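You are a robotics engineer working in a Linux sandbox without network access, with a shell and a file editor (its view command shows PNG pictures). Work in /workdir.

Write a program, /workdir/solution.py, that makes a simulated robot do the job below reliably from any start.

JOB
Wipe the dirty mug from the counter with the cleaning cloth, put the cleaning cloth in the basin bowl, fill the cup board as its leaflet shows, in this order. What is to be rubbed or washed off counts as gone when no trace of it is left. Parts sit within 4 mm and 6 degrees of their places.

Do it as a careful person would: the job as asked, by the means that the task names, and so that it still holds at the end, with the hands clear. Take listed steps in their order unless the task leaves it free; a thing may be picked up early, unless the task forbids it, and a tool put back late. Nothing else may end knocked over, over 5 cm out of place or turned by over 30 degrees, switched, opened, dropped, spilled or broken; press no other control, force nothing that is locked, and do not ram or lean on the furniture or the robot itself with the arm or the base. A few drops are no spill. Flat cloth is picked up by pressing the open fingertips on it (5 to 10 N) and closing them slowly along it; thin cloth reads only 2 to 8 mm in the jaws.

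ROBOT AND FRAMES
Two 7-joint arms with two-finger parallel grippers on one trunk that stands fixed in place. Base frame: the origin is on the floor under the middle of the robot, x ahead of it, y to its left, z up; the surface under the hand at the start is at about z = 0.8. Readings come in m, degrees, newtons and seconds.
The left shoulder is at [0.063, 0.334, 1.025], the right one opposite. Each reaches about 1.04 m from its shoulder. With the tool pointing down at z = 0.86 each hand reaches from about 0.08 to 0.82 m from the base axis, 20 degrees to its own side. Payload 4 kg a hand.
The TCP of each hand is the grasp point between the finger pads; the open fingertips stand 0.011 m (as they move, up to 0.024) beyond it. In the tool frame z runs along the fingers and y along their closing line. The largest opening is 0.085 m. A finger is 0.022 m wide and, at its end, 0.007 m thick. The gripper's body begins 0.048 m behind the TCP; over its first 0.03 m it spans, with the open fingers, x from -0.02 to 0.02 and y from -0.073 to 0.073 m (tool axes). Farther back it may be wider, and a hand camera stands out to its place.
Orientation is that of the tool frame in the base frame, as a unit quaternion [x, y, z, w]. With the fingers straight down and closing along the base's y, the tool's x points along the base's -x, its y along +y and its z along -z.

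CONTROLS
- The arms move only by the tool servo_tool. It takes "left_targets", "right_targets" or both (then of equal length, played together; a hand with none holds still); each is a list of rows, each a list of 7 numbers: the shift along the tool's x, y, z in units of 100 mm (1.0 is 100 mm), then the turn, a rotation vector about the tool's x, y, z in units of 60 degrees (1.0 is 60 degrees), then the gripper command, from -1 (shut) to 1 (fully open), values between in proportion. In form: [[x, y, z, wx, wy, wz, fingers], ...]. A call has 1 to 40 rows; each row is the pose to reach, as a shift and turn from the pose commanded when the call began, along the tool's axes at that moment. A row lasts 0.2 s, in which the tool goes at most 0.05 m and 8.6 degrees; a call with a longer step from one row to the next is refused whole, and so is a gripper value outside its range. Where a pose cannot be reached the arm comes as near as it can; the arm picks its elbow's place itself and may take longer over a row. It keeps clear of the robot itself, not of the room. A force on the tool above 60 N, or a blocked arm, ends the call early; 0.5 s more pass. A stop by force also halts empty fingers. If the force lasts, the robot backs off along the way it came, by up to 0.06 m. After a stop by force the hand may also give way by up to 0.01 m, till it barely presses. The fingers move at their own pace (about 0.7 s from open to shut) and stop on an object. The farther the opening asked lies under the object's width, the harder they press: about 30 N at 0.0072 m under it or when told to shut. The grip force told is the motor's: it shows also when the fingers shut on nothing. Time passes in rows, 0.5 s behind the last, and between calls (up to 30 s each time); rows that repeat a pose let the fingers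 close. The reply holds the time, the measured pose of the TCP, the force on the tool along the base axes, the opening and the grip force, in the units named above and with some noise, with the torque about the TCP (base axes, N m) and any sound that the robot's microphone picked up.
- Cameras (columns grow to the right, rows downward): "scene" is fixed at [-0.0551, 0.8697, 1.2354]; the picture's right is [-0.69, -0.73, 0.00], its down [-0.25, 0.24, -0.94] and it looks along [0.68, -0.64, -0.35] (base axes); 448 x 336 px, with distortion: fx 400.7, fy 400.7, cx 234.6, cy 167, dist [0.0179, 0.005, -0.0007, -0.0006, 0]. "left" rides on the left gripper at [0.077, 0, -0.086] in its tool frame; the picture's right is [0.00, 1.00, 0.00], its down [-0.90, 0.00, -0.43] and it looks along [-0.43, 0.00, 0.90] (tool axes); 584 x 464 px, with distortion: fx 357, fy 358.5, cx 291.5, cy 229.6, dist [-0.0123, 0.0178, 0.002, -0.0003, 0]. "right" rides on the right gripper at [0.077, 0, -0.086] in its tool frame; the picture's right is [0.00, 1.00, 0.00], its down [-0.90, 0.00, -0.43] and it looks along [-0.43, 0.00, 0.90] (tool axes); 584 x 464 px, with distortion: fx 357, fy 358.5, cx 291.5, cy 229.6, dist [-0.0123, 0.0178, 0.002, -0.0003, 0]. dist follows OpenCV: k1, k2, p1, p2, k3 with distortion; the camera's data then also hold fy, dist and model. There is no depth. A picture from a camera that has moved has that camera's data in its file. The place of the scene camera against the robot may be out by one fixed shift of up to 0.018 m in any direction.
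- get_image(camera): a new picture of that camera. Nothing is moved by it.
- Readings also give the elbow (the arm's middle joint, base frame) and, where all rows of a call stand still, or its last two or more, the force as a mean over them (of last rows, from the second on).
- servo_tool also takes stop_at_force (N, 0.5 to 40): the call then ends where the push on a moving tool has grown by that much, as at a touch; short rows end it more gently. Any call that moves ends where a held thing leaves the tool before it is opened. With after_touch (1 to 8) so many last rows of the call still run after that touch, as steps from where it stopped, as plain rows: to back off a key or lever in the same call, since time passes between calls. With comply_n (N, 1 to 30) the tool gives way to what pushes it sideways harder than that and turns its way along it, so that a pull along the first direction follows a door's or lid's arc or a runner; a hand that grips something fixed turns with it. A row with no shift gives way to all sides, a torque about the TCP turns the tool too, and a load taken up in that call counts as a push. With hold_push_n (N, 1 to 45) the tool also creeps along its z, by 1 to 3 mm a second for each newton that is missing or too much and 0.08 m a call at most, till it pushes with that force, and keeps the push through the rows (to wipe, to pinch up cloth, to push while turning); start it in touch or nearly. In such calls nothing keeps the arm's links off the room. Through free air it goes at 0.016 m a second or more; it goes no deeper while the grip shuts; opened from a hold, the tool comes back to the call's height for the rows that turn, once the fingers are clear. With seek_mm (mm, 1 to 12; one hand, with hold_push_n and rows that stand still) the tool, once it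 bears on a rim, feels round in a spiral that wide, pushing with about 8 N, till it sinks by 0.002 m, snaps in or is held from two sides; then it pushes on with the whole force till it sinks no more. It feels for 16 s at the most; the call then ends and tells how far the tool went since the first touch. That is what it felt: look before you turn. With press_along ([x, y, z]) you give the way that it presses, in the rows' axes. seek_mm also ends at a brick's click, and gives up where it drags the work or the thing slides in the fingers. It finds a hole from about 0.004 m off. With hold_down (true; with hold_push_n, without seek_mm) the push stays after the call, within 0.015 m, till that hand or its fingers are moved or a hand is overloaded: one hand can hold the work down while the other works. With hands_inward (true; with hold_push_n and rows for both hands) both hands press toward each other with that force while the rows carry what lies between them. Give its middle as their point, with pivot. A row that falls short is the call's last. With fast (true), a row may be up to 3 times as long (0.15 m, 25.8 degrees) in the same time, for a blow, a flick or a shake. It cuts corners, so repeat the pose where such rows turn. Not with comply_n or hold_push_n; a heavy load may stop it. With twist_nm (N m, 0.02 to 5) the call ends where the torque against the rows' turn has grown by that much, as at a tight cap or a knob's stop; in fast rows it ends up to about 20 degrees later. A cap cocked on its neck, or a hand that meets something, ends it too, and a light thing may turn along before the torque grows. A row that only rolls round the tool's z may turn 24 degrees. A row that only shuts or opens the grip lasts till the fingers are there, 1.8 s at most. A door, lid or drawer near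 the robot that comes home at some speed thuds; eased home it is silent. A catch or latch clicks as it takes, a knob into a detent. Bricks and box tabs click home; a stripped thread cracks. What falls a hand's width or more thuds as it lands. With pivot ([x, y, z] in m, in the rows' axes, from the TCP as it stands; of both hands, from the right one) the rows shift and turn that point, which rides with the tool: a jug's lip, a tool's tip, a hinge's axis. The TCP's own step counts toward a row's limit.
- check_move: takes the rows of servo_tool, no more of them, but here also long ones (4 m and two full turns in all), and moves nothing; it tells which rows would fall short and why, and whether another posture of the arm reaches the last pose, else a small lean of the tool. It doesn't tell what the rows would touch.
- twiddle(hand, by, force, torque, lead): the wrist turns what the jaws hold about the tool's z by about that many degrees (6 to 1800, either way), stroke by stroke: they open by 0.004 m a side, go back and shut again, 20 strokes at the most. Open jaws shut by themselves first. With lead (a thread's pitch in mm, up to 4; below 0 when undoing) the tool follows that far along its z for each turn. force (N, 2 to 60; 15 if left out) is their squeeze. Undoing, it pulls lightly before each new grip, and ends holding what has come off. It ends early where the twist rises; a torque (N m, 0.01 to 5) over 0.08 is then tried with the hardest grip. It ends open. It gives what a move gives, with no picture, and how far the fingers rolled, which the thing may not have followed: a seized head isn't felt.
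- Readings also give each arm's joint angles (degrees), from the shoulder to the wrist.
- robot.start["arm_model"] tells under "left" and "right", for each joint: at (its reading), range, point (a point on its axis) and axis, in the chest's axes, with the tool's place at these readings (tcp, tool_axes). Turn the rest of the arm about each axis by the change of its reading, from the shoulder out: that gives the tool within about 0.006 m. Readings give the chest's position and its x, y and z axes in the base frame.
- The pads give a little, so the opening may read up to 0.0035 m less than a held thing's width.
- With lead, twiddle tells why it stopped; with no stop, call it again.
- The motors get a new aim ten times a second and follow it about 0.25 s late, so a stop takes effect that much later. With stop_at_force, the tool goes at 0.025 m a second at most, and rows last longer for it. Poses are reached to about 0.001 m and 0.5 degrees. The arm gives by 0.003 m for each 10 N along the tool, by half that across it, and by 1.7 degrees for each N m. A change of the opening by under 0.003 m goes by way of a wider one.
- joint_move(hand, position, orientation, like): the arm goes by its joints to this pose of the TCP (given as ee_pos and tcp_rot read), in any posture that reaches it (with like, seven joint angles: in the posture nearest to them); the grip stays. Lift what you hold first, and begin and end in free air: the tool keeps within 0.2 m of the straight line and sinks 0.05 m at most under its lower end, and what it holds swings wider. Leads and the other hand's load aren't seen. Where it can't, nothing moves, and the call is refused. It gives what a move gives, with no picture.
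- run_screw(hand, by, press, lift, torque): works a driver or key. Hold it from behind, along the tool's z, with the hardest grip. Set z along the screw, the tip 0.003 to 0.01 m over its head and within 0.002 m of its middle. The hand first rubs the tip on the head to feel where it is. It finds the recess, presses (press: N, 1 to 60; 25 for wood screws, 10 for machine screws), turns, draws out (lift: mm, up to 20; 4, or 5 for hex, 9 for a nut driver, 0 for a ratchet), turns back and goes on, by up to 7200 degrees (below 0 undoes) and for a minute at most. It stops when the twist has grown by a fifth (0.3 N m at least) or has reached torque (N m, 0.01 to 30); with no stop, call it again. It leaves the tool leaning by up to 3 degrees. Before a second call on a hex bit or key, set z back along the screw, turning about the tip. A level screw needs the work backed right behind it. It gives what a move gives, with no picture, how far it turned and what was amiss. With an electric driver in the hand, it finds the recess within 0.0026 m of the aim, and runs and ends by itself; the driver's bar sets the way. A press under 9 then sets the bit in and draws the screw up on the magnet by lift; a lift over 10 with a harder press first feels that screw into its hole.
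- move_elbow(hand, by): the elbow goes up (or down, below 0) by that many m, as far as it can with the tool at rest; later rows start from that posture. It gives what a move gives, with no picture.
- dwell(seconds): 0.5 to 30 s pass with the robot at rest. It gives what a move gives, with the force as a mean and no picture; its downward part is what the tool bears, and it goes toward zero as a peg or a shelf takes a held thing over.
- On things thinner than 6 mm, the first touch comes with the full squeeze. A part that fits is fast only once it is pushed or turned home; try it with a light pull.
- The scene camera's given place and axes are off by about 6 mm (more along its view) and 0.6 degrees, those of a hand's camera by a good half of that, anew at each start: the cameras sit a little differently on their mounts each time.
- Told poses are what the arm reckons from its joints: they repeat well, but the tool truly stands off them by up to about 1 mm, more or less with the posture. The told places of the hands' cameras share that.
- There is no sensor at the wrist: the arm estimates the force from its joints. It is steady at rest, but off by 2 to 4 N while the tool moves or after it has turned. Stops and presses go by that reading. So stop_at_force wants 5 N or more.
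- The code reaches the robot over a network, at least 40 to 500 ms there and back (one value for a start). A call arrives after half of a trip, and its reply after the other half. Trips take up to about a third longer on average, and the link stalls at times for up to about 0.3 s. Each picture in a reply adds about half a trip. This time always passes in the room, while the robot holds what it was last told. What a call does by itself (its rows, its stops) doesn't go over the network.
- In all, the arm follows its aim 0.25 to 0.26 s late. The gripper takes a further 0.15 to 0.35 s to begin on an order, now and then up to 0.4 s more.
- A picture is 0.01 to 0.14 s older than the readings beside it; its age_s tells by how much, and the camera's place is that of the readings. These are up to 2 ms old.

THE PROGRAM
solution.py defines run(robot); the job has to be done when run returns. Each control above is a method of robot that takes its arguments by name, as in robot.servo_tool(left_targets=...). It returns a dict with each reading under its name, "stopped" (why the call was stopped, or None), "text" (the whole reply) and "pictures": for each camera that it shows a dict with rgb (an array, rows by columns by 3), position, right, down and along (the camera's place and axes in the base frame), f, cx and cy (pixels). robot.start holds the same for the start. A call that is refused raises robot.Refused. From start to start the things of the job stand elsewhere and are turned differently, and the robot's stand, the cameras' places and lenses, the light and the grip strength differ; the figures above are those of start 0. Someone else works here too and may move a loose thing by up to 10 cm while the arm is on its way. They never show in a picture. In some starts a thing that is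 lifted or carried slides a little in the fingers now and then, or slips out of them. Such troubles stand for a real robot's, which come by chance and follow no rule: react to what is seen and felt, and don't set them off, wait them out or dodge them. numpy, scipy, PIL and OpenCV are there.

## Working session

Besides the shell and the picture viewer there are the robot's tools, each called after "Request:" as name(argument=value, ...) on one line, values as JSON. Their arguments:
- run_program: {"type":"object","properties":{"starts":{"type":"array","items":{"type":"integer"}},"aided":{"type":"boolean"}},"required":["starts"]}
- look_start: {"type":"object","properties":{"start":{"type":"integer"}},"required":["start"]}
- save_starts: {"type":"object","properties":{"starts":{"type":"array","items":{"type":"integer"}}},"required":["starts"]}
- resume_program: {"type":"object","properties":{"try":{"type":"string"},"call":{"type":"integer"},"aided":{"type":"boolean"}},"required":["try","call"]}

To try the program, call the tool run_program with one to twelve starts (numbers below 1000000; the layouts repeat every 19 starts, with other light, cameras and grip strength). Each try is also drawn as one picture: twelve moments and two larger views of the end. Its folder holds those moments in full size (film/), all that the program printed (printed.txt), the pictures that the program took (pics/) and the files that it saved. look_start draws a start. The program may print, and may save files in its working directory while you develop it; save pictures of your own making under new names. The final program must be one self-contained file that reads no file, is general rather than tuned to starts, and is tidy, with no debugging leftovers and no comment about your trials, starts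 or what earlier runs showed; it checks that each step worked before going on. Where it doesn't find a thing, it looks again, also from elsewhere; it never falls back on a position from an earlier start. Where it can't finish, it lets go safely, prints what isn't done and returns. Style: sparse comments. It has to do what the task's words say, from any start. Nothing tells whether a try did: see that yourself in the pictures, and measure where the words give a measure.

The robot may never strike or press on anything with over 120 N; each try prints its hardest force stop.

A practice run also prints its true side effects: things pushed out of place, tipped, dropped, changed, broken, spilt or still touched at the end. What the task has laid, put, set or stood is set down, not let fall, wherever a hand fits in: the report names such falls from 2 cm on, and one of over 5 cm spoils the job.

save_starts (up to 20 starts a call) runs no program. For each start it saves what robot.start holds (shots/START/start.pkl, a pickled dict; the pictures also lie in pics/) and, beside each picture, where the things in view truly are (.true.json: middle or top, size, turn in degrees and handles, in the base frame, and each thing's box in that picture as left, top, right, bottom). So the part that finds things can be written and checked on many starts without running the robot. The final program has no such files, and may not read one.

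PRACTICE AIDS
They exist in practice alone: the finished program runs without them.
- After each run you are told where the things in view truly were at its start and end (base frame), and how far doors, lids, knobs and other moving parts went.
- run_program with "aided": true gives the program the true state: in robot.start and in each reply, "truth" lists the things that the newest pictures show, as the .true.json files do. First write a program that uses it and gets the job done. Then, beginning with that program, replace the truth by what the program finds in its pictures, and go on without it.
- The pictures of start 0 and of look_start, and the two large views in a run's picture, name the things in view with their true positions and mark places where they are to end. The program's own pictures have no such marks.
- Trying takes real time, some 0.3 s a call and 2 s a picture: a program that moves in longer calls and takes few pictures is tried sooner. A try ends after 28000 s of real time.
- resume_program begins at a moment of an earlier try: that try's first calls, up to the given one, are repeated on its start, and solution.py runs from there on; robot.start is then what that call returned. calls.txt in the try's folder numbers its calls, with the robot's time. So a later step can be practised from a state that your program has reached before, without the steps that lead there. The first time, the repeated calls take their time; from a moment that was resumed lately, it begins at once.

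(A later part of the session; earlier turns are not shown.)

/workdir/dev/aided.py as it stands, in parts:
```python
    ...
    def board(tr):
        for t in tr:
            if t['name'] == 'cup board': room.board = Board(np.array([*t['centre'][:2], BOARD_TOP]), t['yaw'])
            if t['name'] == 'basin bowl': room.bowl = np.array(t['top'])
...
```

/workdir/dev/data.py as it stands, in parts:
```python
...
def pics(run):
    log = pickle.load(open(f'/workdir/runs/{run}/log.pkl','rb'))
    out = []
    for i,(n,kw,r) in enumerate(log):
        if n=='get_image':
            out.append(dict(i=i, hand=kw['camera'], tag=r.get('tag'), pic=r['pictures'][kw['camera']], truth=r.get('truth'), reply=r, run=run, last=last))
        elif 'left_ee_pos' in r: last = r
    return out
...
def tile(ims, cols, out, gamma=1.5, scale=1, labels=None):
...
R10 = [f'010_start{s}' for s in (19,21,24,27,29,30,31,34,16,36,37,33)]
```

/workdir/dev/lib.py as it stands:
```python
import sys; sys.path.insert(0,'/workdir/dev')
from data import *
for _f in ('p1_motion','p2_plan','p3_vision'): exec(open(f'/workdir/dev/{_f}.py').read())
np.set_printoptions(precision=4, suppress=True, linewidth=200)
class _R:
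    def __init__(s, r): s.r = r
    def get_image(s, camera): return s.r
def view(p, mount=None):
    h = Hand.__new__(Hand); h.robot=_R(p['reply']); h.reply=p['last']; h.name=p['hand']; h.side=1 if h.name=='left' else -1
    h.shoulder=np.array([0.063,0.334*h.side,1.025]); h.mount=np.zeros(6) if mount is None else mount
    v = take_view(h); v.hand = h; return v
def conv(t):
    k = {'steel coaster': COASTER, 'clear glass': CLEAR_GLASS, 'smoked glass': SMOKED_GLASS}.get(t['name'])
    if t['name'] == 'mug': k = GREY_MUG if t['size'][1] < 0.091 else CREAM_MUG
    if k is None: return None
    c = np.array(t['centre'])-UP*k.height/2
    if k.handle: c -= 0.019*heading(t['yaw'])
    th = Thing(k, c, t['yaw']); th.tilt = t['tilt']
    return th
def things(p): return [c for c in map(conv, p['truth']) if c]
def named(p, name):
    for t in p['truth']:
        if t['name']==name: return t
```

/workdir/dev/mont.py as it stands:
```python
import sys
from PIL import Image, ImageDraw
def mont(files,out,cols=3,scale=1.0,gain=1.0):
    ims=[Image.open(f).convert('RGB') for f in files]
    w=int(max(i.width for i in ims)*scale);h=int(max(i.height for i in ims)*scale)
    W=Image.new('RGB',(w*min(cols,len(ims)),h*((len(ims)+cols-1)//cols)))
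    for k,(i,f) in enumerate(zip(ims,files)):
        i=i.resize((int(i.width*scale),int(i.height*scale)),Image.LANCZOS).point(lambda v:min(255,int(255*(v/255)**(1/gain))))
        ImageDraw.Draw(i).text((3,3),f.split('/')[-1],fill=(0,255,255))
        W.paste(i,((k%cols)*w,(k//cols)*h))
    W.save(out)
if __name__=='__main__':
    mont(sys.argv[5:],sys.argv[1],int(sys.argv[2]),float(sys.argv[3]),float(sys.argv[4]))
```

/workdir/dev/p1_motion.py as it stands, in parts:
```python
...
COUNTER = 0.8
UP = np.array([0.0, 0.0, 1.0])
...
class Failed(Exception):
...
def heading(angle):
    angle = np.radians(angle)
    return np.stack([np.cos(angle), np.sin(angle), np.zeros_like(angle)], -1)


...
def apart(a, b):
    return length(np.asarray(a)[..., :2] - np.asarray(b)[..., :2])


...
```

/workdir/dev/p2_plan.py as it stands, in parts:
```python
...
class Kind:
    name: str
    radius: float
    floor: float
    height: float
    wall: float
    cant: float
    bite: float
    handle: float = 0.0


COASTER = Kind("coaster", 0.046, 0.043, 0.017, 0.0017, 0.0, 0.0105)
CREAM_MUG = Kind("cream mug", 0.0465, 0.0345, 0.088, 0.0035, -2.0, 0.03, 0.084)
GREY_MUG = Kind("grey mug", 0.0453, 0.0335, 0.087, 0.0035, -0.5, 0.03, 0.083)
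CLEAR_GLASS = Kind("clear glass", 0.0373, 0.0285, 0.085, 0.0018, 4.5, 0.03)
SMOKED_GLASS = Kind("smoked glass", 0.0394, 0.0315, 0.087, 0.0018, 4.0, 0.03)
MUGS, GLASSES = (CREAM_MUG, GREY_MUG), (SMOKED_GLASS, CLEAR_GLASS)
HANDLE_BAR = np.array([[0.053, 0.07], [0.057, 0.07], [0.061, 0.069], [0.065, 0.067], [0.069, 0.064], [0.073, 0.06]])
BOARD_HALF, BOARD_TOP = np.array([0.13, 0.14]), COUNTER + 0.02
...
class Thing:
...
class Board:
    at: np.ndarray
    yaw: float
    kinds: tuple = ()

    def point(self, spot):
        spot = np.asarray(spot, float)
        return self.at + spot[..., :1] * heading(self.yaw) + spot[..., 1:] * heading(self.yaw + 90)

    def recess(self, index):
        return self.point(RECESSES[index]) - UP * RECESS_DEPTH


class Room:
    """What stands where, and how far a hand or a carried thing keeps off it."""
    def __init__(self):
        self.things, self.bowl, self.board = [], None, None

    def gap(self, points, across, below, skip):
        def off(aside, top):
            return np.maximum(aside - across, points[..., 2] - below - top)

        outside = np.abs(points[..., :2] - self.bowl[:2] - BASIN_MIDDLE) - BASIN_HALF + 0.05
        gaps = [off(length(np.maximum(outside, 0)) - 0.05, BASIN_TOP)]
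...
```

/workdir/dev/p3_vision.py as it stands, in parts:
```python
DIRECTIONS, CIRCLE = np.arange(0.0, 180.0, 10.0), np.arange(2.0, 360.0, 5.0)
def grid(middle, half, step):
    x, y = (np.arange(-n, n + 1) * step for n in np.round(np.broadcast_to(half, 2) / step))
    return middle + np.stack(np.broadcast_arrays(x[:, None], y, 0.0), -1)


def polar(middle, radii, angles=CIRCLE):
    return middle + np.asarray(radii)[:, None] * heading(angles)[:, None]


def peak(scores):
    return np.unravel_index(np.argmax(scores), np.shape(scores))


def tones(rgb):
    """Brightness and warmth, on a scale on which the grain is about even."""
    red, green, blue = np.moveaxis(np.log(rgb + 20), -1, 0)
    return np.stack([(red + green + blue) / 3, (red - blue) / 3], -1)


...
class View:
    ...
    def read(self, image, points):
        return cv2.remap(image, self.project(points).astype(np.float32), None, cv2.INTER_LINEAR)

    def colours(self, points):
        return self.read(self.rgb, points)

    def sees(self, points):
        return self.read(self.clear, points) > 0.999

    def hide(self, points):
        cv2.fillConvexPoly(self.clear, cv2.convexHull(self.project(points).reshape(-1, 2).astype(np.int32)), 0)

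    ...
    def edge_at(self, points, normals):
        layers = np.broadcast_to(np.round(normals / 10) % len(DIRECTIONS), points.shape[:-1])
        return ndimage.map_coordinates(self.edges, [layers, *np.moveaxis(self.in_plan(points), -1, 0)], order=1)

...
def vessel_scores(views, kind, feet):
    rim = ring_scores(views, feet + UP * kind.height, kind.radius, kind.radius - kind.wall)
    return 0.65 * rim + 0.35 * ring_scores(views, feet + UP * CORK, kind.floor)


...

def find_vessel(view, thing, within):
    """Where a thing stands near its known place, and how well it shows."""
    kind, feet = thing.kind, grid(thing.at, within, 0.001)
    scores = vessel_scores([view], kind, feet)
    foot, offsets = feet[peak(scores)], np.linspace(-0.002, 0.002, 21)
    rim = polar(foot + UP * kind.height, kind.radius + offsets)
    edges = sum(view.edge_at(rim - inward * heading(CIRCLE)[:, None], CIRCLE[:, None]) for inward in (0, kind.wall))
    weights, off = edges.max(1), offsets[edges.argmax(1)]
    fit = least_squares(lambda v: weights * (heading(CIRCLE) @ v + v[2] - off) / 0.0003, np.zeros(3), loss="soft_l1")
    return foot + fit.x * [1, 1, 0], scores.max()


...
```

View /tmp/o.png

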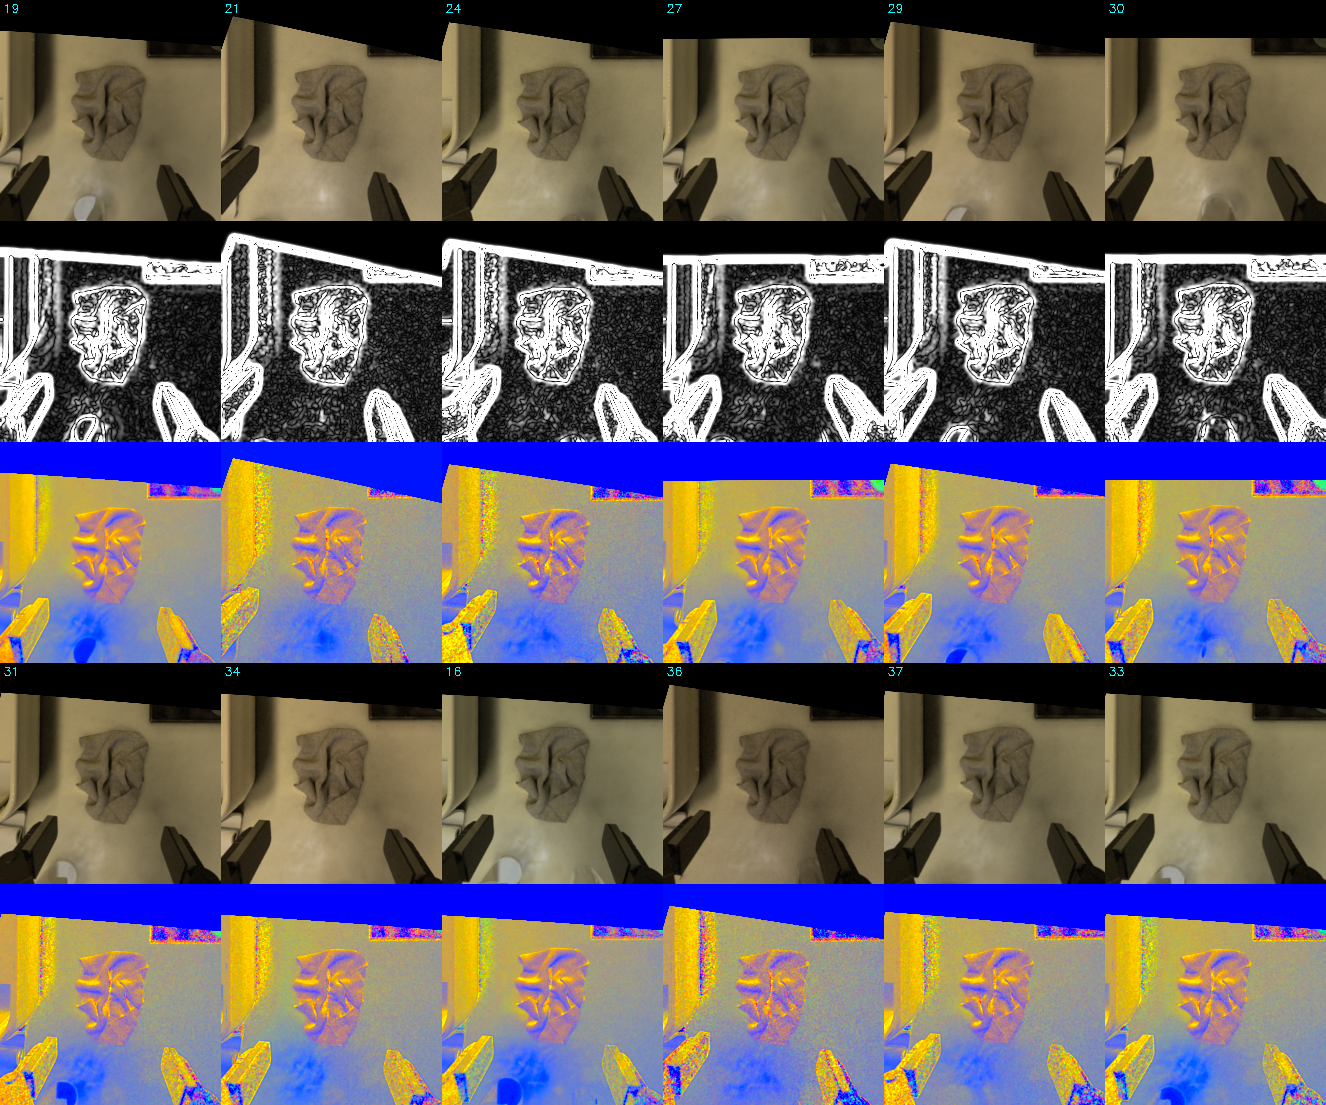

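```bash
cd /workdir && python3 - <<'E'
s=open('dev/p3_vision.py').read()
s=s[:s.index('def find_vessel')]
s+='''def find_things(room, left_views, right_views):
    """The coasters, mugs and glasses in the overviews, each where nothing else stands."""
    found, views = [], left_views + right_views
    for view in views:
        view.hide(room.board.point((BOARD_HALF + 0.005) * [[1, 1], [1, -1], [-1, 1], [-1, -1]]))
    for kinds, sources in (((COASTER,) * 4, left_views), (MUGS, right_views), (GLASSES, right_views)):
        feet = grid(room.worktop, (0.26, 0.75), 0.001)
        scores = np.max([vessel_scores(sources, kind, feet) for kind in set(kinds)], axis=0)
        places = []
        for kind in kinds:
            for place in [thing.at for thing in found] + places:
                scores[apart(feet, place) < 0.072] = 0
            if scores.max() < kind.clarity:
                raise Failed(f"a {kind.name.split()[-1]} is not to be seen")
            places.append(feet[peak(scores)])
        places.sort(key=lambda place: shade(min(sources, key=lambda view: apart(view.lens, place)), Thing(kind, place)))
        for thing in map(Thing, kinds, places):
            found.append(thing)
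            for view in views:
                view.hide(np.array([polar(end, [thing.kind.radius + 0.008]) for end in (thing.at, thing.top)]))
    return found


def shade(view, thing):
    """How bright a vessel's inside is against what lies round it."""
    inside, outside = (view.colours(polar(thing.top, thing.kind.radius + offsets)).sum(-1)
                       for offsets in (np.linspace(-0.032, -0.004, 10), np.array([0.004, 0.008])))
    return np.median(inside) / (np.percentile(outside, 65) + 1)


def find_vessel(room, view, thing, within):
    """Where a thing stands near its known place, and how well it shows."""
    kind, feet = thing.kind, grid(thing.at, within, 0.001)
    scores = np.array([vessel_scores([view], kind, feet + UP * lift) for lift in (-0.005, 0.0, 0.005)])
    for other in room.things:
        scores[:, apart(feet, other.at) < 0.06 * (other is not thing)] = 0
    level, *spot = peak(scores)
    foot, offsets = feet[tuple(spot)], np.linspace(-0.002, 0.002, 21)
    rim = polar(foot + UP * (kind.height + 0.005 * (level - 1)), kind.radius + offsets)
    edges = sum(view.edge_at(rim - inward * heading(CIRCLE)[:, None], CIRCLE[:, None]) for inward in (0, kind.wall))
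    weights, off = edges.max(1), offsets[edges.argmax(1)]
    fit = least_squares(lambda v: weights * (heading(CIRCLE) @ v + v[2] - off) / 0.0003, np.zeros(3), loss="soft_l1")
    return foot + fit.x * [1, 1, 0], scores.max()


def find_handle(room, view, mug):
    yaws = np.arange(-180.0, 180.0, 0.5)
    bar = polar(mug.at, HANDLE_BAR[:, 0], yaws) + UP * HANDLE_BAR[:, 1:]
    sides = [np.max([view.edge_at(bar + side * half * heading(yaws + 90)[:, None], yaws[:, None] + 90).mean(1)
                     for half in (0.0055, 0.006, 0.0065)], axis=0) for side in (1, -1)]
    scores = ndimage.gaussian_filter1d(np.sqrt((sides[0] + 0.05) * (sides[1] + 0.05)), 1, mode="wrap")
    scores[room.gap(bar[:, 3], 0.0, 0.0, mug) < 0] = 0
    return yaws[scores.argmax()], scores.max()


def find_cloth(view, near, within):
    """The middle of a dull patch with folds in all directions, and how creased it is."""
    spots = grid(near, within, 0.002)
    seen = ndimage.binary_erosion(view.sees(spots), iterations=4)
    light = tones(view.read(cv2.GaussianBlur(view.rgb, (0, 0), 1), spots))[..., 0]
    dull = seen & (np.abs(light - np.percentile(light, 75) + 0.5) < 0.35)
    slope = ndimage.gaussian_filter(light, 1, (1, 0)) + 1j * ndimage.gaussian_filter(light, 1, (0, 1))
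    folds = dull * slope ** 2 / (np.abs(slope) ** 2 + 0.012 ** 2)
    creased = ndimage.gaussian_filter(np.abs(folds), 11) - np.abs(ndimage.gaussian_filter(folds, 11))
    patches = ndimage.label(creased >= 0.4 * creased.max())[0]
    return spots[patches == patches[peak(creased)]].mean(0), creased.max()


def bare_counter(room, views):
    """Points of the counter with nothing flat lying on them, far enough from its edge to stand a cup on."""
    spots, votes = grid(room.worktop, (0.26, 0.75), 0.005), 0
    for view in views:
        seen, tone = view.sees(spots), tones(view.read(cv2.GaussianBlur(view.rgb, (0, 0), 2), spots))
        bright = tone[..., 0] > np.percentile(tone[seen, 0], 50)
        usual = (np.abs(tone - np.median(tone[seen & bright], axis=0)) < [0.33, 0.045]).all(-1)
        votes += seen * (usual - 0.5)
    bare = votes > 0
    for cup in room.things:
        bare |= (votes == 0) & (apart(spots, cup.at) < 0.07) | (apart(spots, cup.at) < cup.kind.floor)
    return spots, bare
'''
open('dev/p3_vision.py','w').write(s)
s=open('dev/p2_plan.py').read()
s=s.replace("    bite: float\n","    bite: float\n    clarity: float\n")
s=s.replace("0.0, 0.0105)","0.0, 0.0105, 0.36)").replace("0.03, 0.084)","0.03, 0.28, 0.084)").replace("0.03, 0.083)","0.03, 0.28, 0.083)").replace("4.5, 0.03)","4.5, 0.03, 0.21)").replace("4.0, 0.03)","4.0, 0.03, 0.25)")
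s=s.replace("MUGS, GLASSES = (CREAM_MUG, GREY_MUG), (SMOKED_GLASS, CLEAR_GLASS)","MUGS, GLASSES = (GREY_MUG, CREAM_MUG), (SMOKED_GLASS, CLEAR_GLASS)  # the darker one first")
s=s.replace("    kinds: tuple = ()\n","")
s=s.replace('''        self.things, self.bowl, self.board = [], None, None
''','''        self.things, self.bowl, self.board = [], None, None

    @property
    def worktop(self):
        """The middle of the counter in front of the basin."""
        return np.array([self.bowl[0] - 0.39, self.bowl[1], COUNTER])
''')
open('dev/p2_plan.py','w').write(s)
E
cat > /tmp/a.py <<'E'
exec(open('/workdir/dev/lib.py').read())
import time
ims=[];lab=[]
for run in R10:
    A=pics(run)
    p=[p for p in A if p['tag']=='cloth'][0]; c=np.array(named(p,'cleaning cloth')['centre'])
    at,s=find_cloth(view(p),c,0.22)
    room=Room(); room.bowl=np.array(named(A[0],'basin bowl')['top'])
    o=f"{run[9:]} cloth {((at-c)*1000).round()[:2]} {s:.2f} | basin {find_cloth(view(A[0]),room.bowl,(0.13,0.2))[1]:.2f}"
    P=[p for p in A if p['tag']=='survey']; V=[view(p) for p in P]
    o+=' surv '+' '.join(f"{find_cloth(v,v.lens*[1,1,0]+UP*.815,0.25)[1]:.2f}" for v in V[:4])
    T=[t for p in P for t in things(p)]
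    b=named(P[-1],'cup board'); room.board=Board(np.array([*b['centre'][:2],BOARD_TOP]),b['yaw'])
    room.things=find_things(room,V[4:],V[:4])
    o+=' | '+' '.join(f"{min(apart(t.at,f.at) for t in T if t.kind==f.kind)*1000:.0f}" for f in room.things)
    o+=' surv '+' '.join(f"{find_cloth(v,v.lens*[1,1,0]+UP*.815,0.25)[1]:.2f}" for v in V[:4])
    print(o)
    spots,bare=bare_counter(room,V)
    im=sum(v.colours(spots)*v.sees(spots)[...,None] for v in V)/np.maximum(sum(v.sees(spots)*1 for v in V),1)[...,None]
    im[~bare,2]=160
    ims.append(im[::-1,::-1]); lab.append(run[9:])
tile(ims,3,'/tmp/o.png',1.5,1.7,lab)
E
python3 /tmp/a.py
```

```text
19 cloth [-0. -1.] 0.73 | basin 0.29 surv 0.59 0.53 0.56 0.29 | 1 2 2 3 2 4 3 4 surv 0.15 0.12 0.30 0.21
21 cloth [-4. -2.] 0.73 | basin 0.33 surv 0.69 0.52 0.30 0.36 | 5 2 3 3 3 3 4 4 surv 0.25 0.43 0.29 0.34
24 cloth [-2. -8.] 0.73 | basin 0.31 surv 0.48 0.56 0.44 0.32 | 7 6 7 4 6 7 4 4 surv 0.19 0.17 0.29 0.32
27 cloth [-0. -5.] 0.72 | basin 0.30 surv 0.66 0.49 0.47 0.39 | 5 3 5 3 4 3 1 2 surv 0.20 0.20 0.18 0.24
29 cloth [-1. -7.] 0.72 | basin 0.30 surv 0.58 0.54 0.41 0.36 | 3 4 1 1 1 4 2 2 surv 0.16 0.19 0.33 0.27
30 cloth [ 3. -3.] 0.70 | basin 0.26 surv 0.66 0.52 0.46 0.32 | 2 3 3 3 4 4 5 6 surv 0.21 0.20 0.14 0.25
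31 cloth [ -4. -10.] 0.73 | basin 0.31 surv 0.56 0.55 0.36 0.49 | 8 10 10 11 1 6 6 5 surv 0.18 0.15 0.33 0.28
34 cloth [-3. -7.] 0.73 | basin 0.29 surv 0.63 0.53 0.51 0.27 | 4 5 4 5 3 3 2 4 surv 0.16 0.15 0.17 0.27
16 cloth [ 4. -5.] 0.75 | basin 0.29 surv 0.48 0.60 0.48 0.43 | 1 2 2 2 4 3 2 2 surv 0.28 0.28 0.26 0.25
36 cloth [-4. -8.] 0.72 | basin 0.29 surv 0.67 0.54 0.51 0.44 | 4 3 4 5 1 1 3 1 surv 0.18 0.39 0.30 0.34
37 cloth [ -0. -12.] 0.73 | basin 0.31 surv 0.44 0.51 0.56 0.55 | 1 1 1 1 4 7 4 7 surv 0.20 0.20 0.23 0.37
33 cloth [-1. -5.] 0.72 | basin 0.29 surv 0.43 0.51 0.44 0.46 | 2 3 3 4 2 1 1 1 surv 0.21 0.16 0.19 0.26
```

View /tmp/o.png

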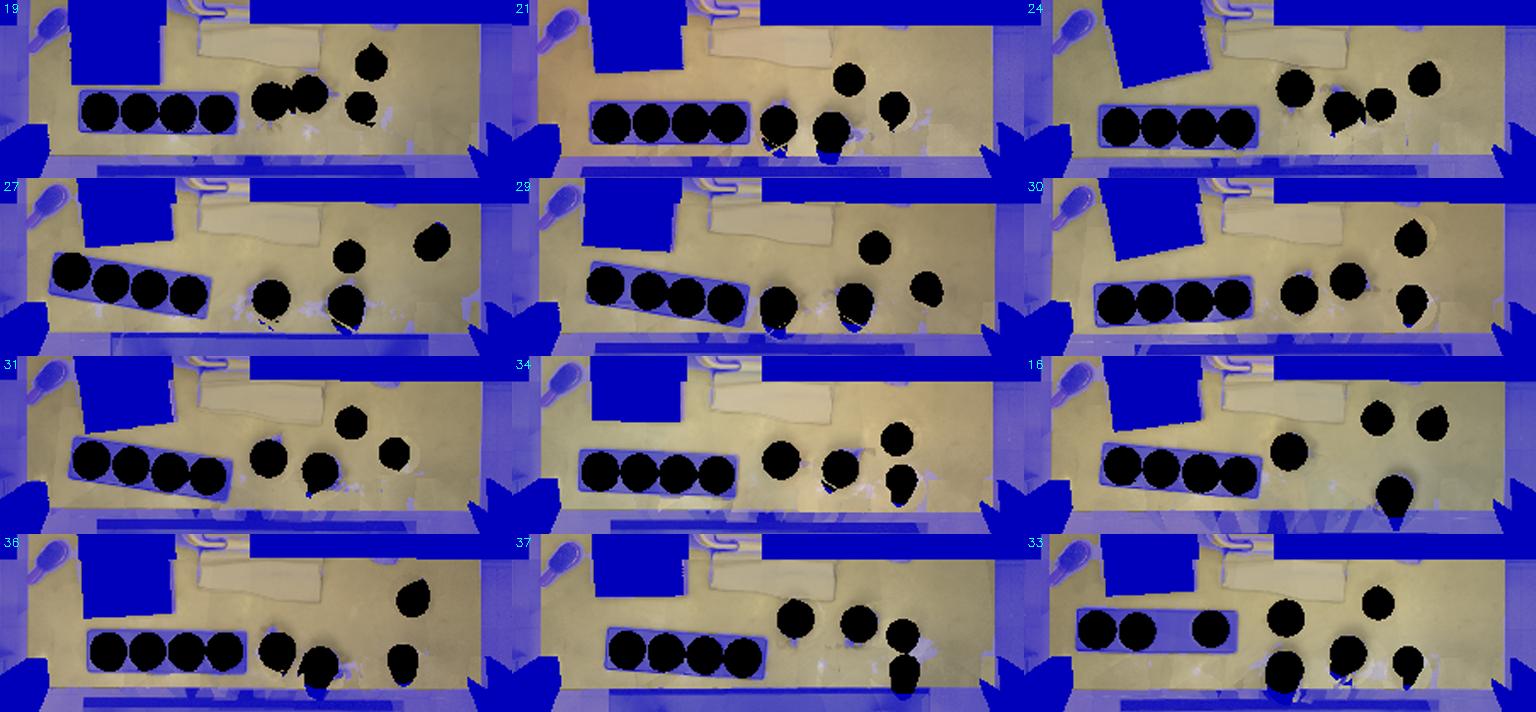

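```bash
cd /workdir && grep -m1 VARIANT runs/008_*/printed.txt | cut -c1-60; d=$(grep -l "^VARIANT 0" runs/008_*/printed.txt | xargs dirname); echo $d; cut -c1-170 $d/printed.txt | head -60; python3 dev/mont.py /tmp/o.png 4 0.62 1.6 $d/pics/0[0-9][1-9]_left.png $d/pics/0[1-9]0_left.png 2>/dev/null || python3 dev/mont.py /tmp/o.png 4 0.62 1.6 $(ls $d/pics/*_left.png | tail -n +2); cp $d/film.png /tmp/f.png
```

```text
runs/008_start111/printed.txt:VARIANT 0
runs/008_start130/printed.txt:VARIANT 2
runs/008_start149/printed.txt:VARIANT 1
runs/008_start16/printed.txt:VARIANT 6
runs/008_start35/printed.txt:VARIANT 3
runs/008_start54/printed.txt:VARIANT 7
runs/008_start73/printed.txt:VARIANT 4
runs/008_start92/printed.txt:VARIANT 5
runs/008_start111
VARIANT 0
t10.3 r [0.5996, -0.4505, 1.1001] F [-3.8, 2.0, 2.1] T [-0.45, -0.52, 0.05] gap 0.0852 0.1 q [-9.4, 19.0, 9.3, 77.0, -10.0, 65.4, 20.5]  joint 
t17.4 l [0.42, -0.0002, 1.1202] F [2.3, -1.7, -1.6] T [0.06, 0.32, -0.19] gap 0.0852 0.1 q [29.7, 14.0, -12.5, 79.0, -1.7, 72.8, 18.7]  joint 
t20.3 l [0.3476, -0.3082, 0.9117] F [0.5, -1.8, -0.5] T [0.03, 0.1, -0.12] gap 0.0852 0.1 q [56.7, 44.3, -14.0, 72.7, 9.8, 39.2, 1.8]   
t20.3 r [0.785, -0.3821, 0.8694] F [-4.8, 0.7, 2.2] T [-0.17, -0.63, 0.16] gap 0.0852 0.1 q [-0.9, 52.1, 9.4, 61.2, -12.6, 47.7, 12.4]   
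t22.2 l [0.3417, -0.2872, 0.9108] F [0.5, -1.3, -0.2] T [0.03, 0.09, -0.01] gap 0.0852 0.0 q [52.8, 38.1, -12.5, 105.2, 13.2, -12.0, -0.4]  off 0.0004 
wall 35.18211102485657
t26.1 l [0.336, -0.269, 0.8524] F [1.5, -1.4, 0.6] T [0.03, 0.09, -0.02] gap 0.0124 21.7 q [46.3, 52.8, -18.5, 118.2, 9.0, -51.6, 14.1]   
t26.1 r [0.7857, -0.3827, 0.8365] F [-3.3, -0.4, 6.3] T [-0.25, -0.56, 0.08] gap 0.014 21.4 q [-0.8, 54.3, 9.0, 63.0, -12.8, 43.6, 12.7]   
t29.9 r [0.3569, -0.339, 1.0404] F [-2.8, 0.3, 1.5] T [-0.23, -0.49, 0.21] gap 0.0136 19.4 q [6.2, -0.5, 8.2, 108.2, 0.0, 72.4, 2.2]  off 0.0008 
t31.2 r [0.3575, -0.339, 0.9198] F [-2.9, 0.0, 3.0] T [-0.22, -0.52, 0.31] gap 0.0136 19.5 q [5.0, 8.8, 8.2, 123.6, -1.9, 47.8, 4.4]  off 0.0003 
t32.8 r [0.3579, -0.3392, 0.8633] F [-4.5, -0.2, 7.5] T [-0.11, -0.7, 0.19] gap 0.0136 18.8 q [3.9, 15.9, 7.5, 128.9, -3.8, 35.4, 6.6]  off 0.0013 
t35.7 r [0.3583, -0.3377, 0.8634] F [-2.3, 2.5, 2.6] T [-0.23, -0.29, -0.08] gap 0.0132 17.7 q [-55.0, 46.5, -83.4, 127.0, 55.2, 61.1, 89.5]  off 0.0022 
t38.3 r [0.3575, -0.3396, 0.8627] F [-5.9, -2.4, 2.5] T [0.06, -0.8, 0.35] gap 0.0128 17.2 q [21.2, 16.9, 28.8, 129.6, -14.0, 36.2, 18.1]  off 0.0008 
t41.1 r [0.3575, -0.3389, 0.8626] F [-2.3, 0.0, 1.5] T [-0.08, -0.35, 0.36] gap 0.0124 16.6 q [55.5, 39.9, 86.1, 130.6, -49.1, 57.7, -88.7]  off 0.0007 
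t44.1 r [0.3581, -0.3394, 0.8627] F [-3.5, 0.6, 0.7] T [-0.22, -0.59, -0.1] gap 0.012 15.9 q [-26.4, 19.0, -30.1, 128.0, 15.9, 36.3, -15.2]  off 0.0009 
t47.0 r [0.3579, -0.3384, 0.8626] F [-2.0, 1.2, 2.2] T [-0.09, -0.22, -0.15] gap 0.012 15.4 q [-55.1, 49.6, -86.4, 127.2, 57.4, 64.5, 86.8]  off 0.0010 
t49.5 r [0.3575, -0.3386, 0.8621] F [-5.1, -0.4, 2.0] T [-0.11, -0.58, 0.21] gap 0.0116 15.1 q [18.1, 16.7, 24.5, 129.4, -11.5, 35.9, 15.1]  off 0.0006 
t52.9 r [0.4999, -0.5502, 1.0793] F [-5.0, 1.5, 2.3] T [-0.34, -0.85, 0.24] gap 0.0116 14.8 q [-5.8, 27.0, 36.3, 69.0, -15.6, 88.7, 39.8]  off 0.0007 
t55.4 l [0.341, -0.2872, 0.9102] F [1.3, -1.2, -0.4] T [-0.06, 0.12, -0.17] gap 0.0852 0.1 q [50.3, 38.7, -16.3, 105.2, 4.8, -11.9, 9.3]  off 0.0007 
t57.2 l [0.3483, -0.3082, 0.9114] F [0.6, -1.2, -0.5] T [-0.03, -0.01, 0.08] gap 0.0852 0.1 q [59.2, 43.8, -8.9, 72.8, 3.8, 39.0, 6.4]  off 0.0002 
    {'name': 'mug', 'centre': [0.352, -0.322, 0.844], 'size': [0.128, 0.09, 0.087], 'yaw': 107.0, 'tilt': 0, 'foot_top_z': [0.8, 0.887]}
    {'name': 'mug', 'centre': [0.48, -0.046, 0.844], 'size': [0.13, 0.092, 0.088], 'yaw': -97.0, 'tilt': 0, 'foot_top_z': [0.8, 0.888]}
wall 580.111873626709
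t61.0 l [0.3366, -0.2698, 0.8516] F [1.2, -2.3, 0.9] T [0.1, 0.14, -0.24] gap 0.0124 21.9 q [44.7, 53.6, -20.9, 118.0, 8.1, -51.7, 16.7]   
t61.0 r [0.3576, -0.3394, 1.0397] F [-2.9, -0.5, 2.1] T [-0.09, -0.59, 0.22] gap 0.0116 14.9 q [23.5, -1.0, 25.2, 108.8, 0.6, 72.1, 1.8]   
t62.4 r [0.3573, -0.3398, 0.92] F [-4.8, 0.6, 2.7] T [-0.23, -0.73, 0.11] gap 0.0116 14.9 q [20.0, 8.9, 25.2, 124.0, -5.0, 48.0, 8.4]  off 0.0007 
t64.0 r [0.3576, -0.3394, 0.8635] F [-3.6, 2.1, 6.6] T [-0.37, -0.54, 0.19] gap 0.0116 14.5 q [19.4, 16.6, 26.2, 129.3, -12.3, 36.3, 16.0]  off 0.0015 
t66.6 r [0.3571, -0.3388, 0.8627] F [-2.9, 0.1, 0.6] T [0.08, -0.43, -0.12] gap 0.0116 14.7 q [-55.0, 48.1, -85.1, 127.3, 56.7, 62.9, 87.3]  off 0.0009 
t69.3 r [0.3572, -0.3393, 0.8629] F [-5.3, -1.8, 2.9] T [-0.03, -0.7, 0.23] gap 0.0112 13.7 q [19.0, 16.7, 26.0, 129.5, -12.7, 36.1, 16.5]  off 0.0010 
t72.1 r [0.358, -0.3385, 0.8631] F [-1.9, -0.3, 1.8] T [-0.12, -0.14, 0.2] gap 0.0112 14.1 q [56.0, 45.0, 91.2, 130.6, -52.5, 63.3, -84.0]  off 0.0014 
t75.0 r [0.3582, -0.3397, 0.8618] F [-3.2, 0.0, 2.5] T [-0.12, -0.67, -0.05] gap 0.0112 13.1 q [-20.6, 18.0, -22.4, 128.2, 11.4, 35.6, -10.2]  off 0.0009 
t78.3 r [0.3572, -0.3391, 0.8625] F [-3.2, 3.0, 0.0] T [-0.06, -0.31, -0.11] gap 0.0096 21.1 q [-54.6, 42.1, -78.9, 127.3, 52.0, 56.4, 94.1]  off 0.0006 
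t80.9 r [0.3574, -0.3391, 0.8625] F [-3.6, -0.9, 2.9] T [-0.04, -0.69, 0.22] gap 0.0092 21.7 q [26.3, 17.7, 34.9, 129.7, -16.7, 36.8, 21.0]  off 0.0005 
t83.8 r [0.3577, -0.3387, 0.8634] F [-1.6, -2.1, 1.8] T [0.14, 0.05, 0.36] gap 0.0088 21.8 q [56.1, 46.2, 92.4, 130.4, -52.9, 64.7, -83.0]  off 0.0015 
t86.5 r [0.358, -0.3389, 0.862] F [-2.0, 0.2, 2.3] T [-0.12, -0.61, -0.08] gap 0.008 22.0 q [-19.8, 17.7, -21.5, 128.4, 10.8, 35.3, -9.9]  off 0.0005 
t89.3 r [0.3574, -0.3385, 0.8628] F [-3.6, 1.5, 1.2] T [0.01, -0.34, -0.04] gap 0.008 21.8 q [-55.4, 48.9, -86.1, 127.5, 57.2, 63.6, 87.0]  off 0.0011 
t92.0 r [0.3579, -0.3391, 0.8619] F [-3.6, 0.8, 1.6] T [-0.33, -0.53, 0.16] gap 0.0076 21.8 q [18.6, 16.7, 25.5, 129.6, -12.5, 35.8, 16.3]  off 0.0004 
t95.2 r [0.5002, -0.5509, 1.079] F [-4.8, 1.0, 0.6] T [-0.32, -0.85, 0.21] gap 0.0076 21.8 q [-5.5, 27.4, 37.3, 68.8, -16.3, 89.0, 39.8]  off 0.0014 
t97.8 l [0.3412, -0.2872, 0.9106] F [0.5, -1.7, 0.5] T [0.1, 0.13, -0.11] gap 0.0852 0.1 q [49.2, 38.9, -18.1, 105.1, -0.4, -11.6, 15.0]  off 0.0006 
t99.6 l [0.3477, -0.3077, 0.9109] F [0.5, -1.2, -0.7] T [-0.01, 0.09, -0.25] gap 0.0852 0.0 q [61.6, 43.5, -4.4, 73.1, -1.3, 38.7, 9.9]  off 0.0009 
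    {'name': 'mug', 'centre': [0.352, -0.321, 0.844], 'size': [0.128, 0.09, 0.087], 'yaw': 107.0, 'tilt': 0, 'foot_top_z': [0.8, 0.887]}
    {'name': 'mug', 'centre': [0.48, -0.046, 0.844], 'size': [0.13, 0.092, 0.088], 'yaw': -97.0, 'tilt': 0, 'foot_top_z': [0.8, 0.888]}
wall 1136.6612076759338
                                                                                                                                                                          
```

View /tmp/o.png

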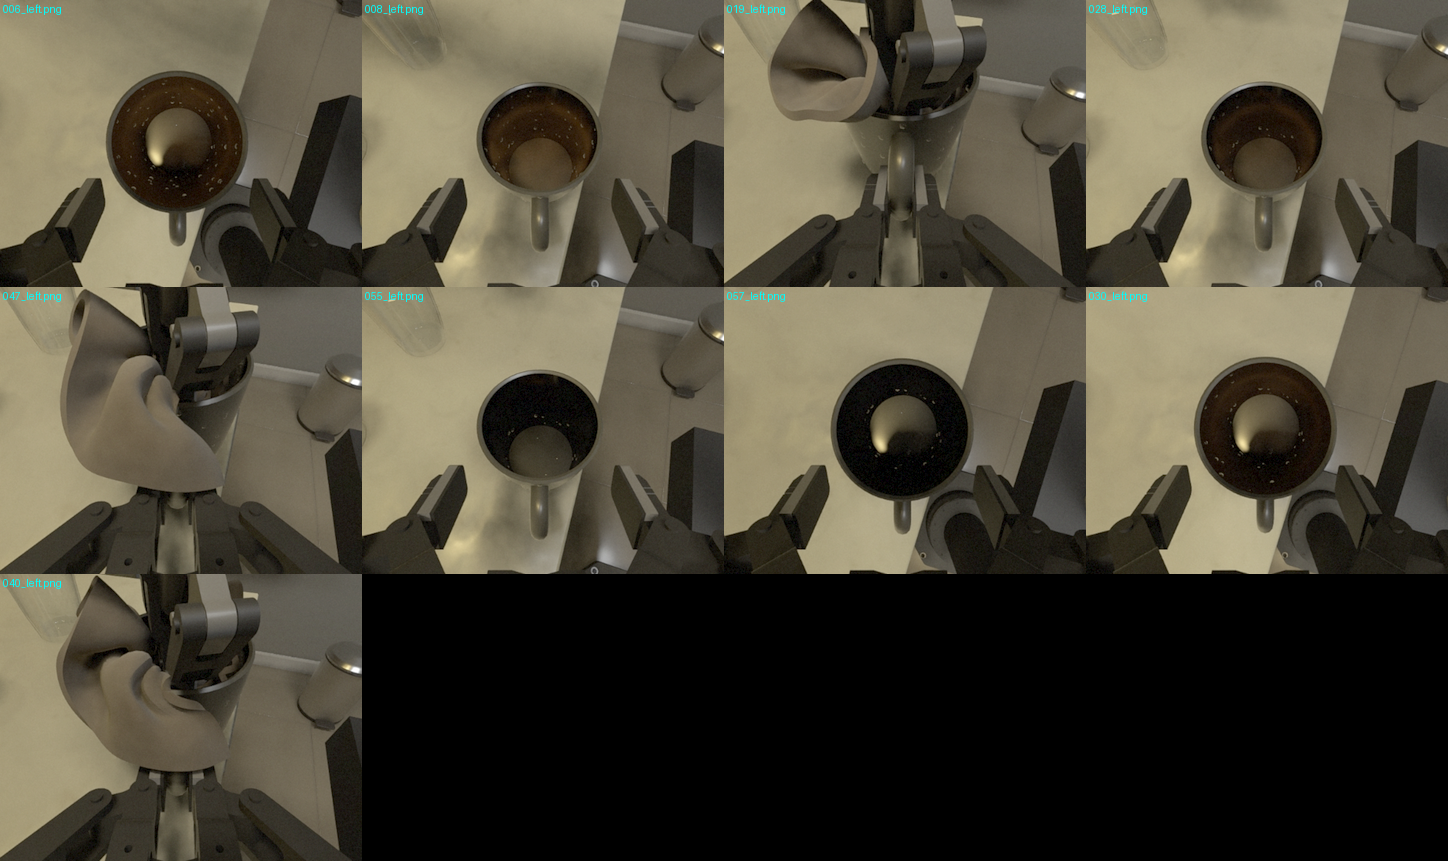

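View /tmp/f.png

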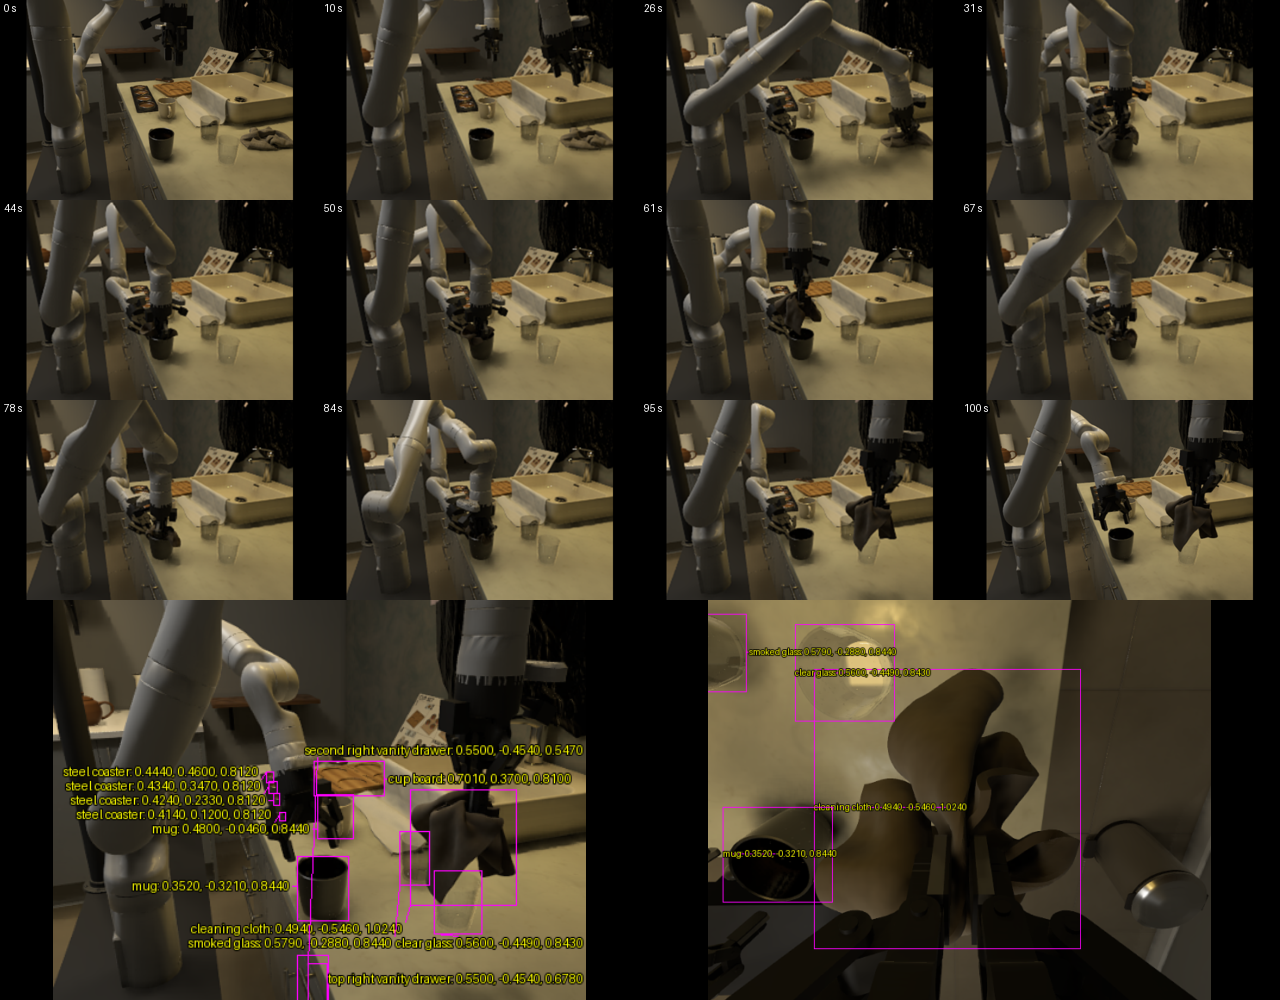

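```bash
cd /workdir && cat > /tmp/a.py <<'E'
exec(open('/workdir/dev/lib.py').read())
import glob
ims=[];lab=[]
for s in (111,130,149,16,35,73,92):
    F=sorted(glob.glob(f'runs/008_start{s}/pics/*_left.png'))
    for f in ([F[1],F[2]] if s==111 else [])+[F[-1],F[-2]]:
        im=cv2.imread(f)[...,::-1]; ims.append(im[105:355,165:415]); lab.append(f[13:])
tile(ims,4,'/tmp/o.png',2.4,1.5,lab)
E
python3 /tmp/a.py
```

```text
(no output)
```

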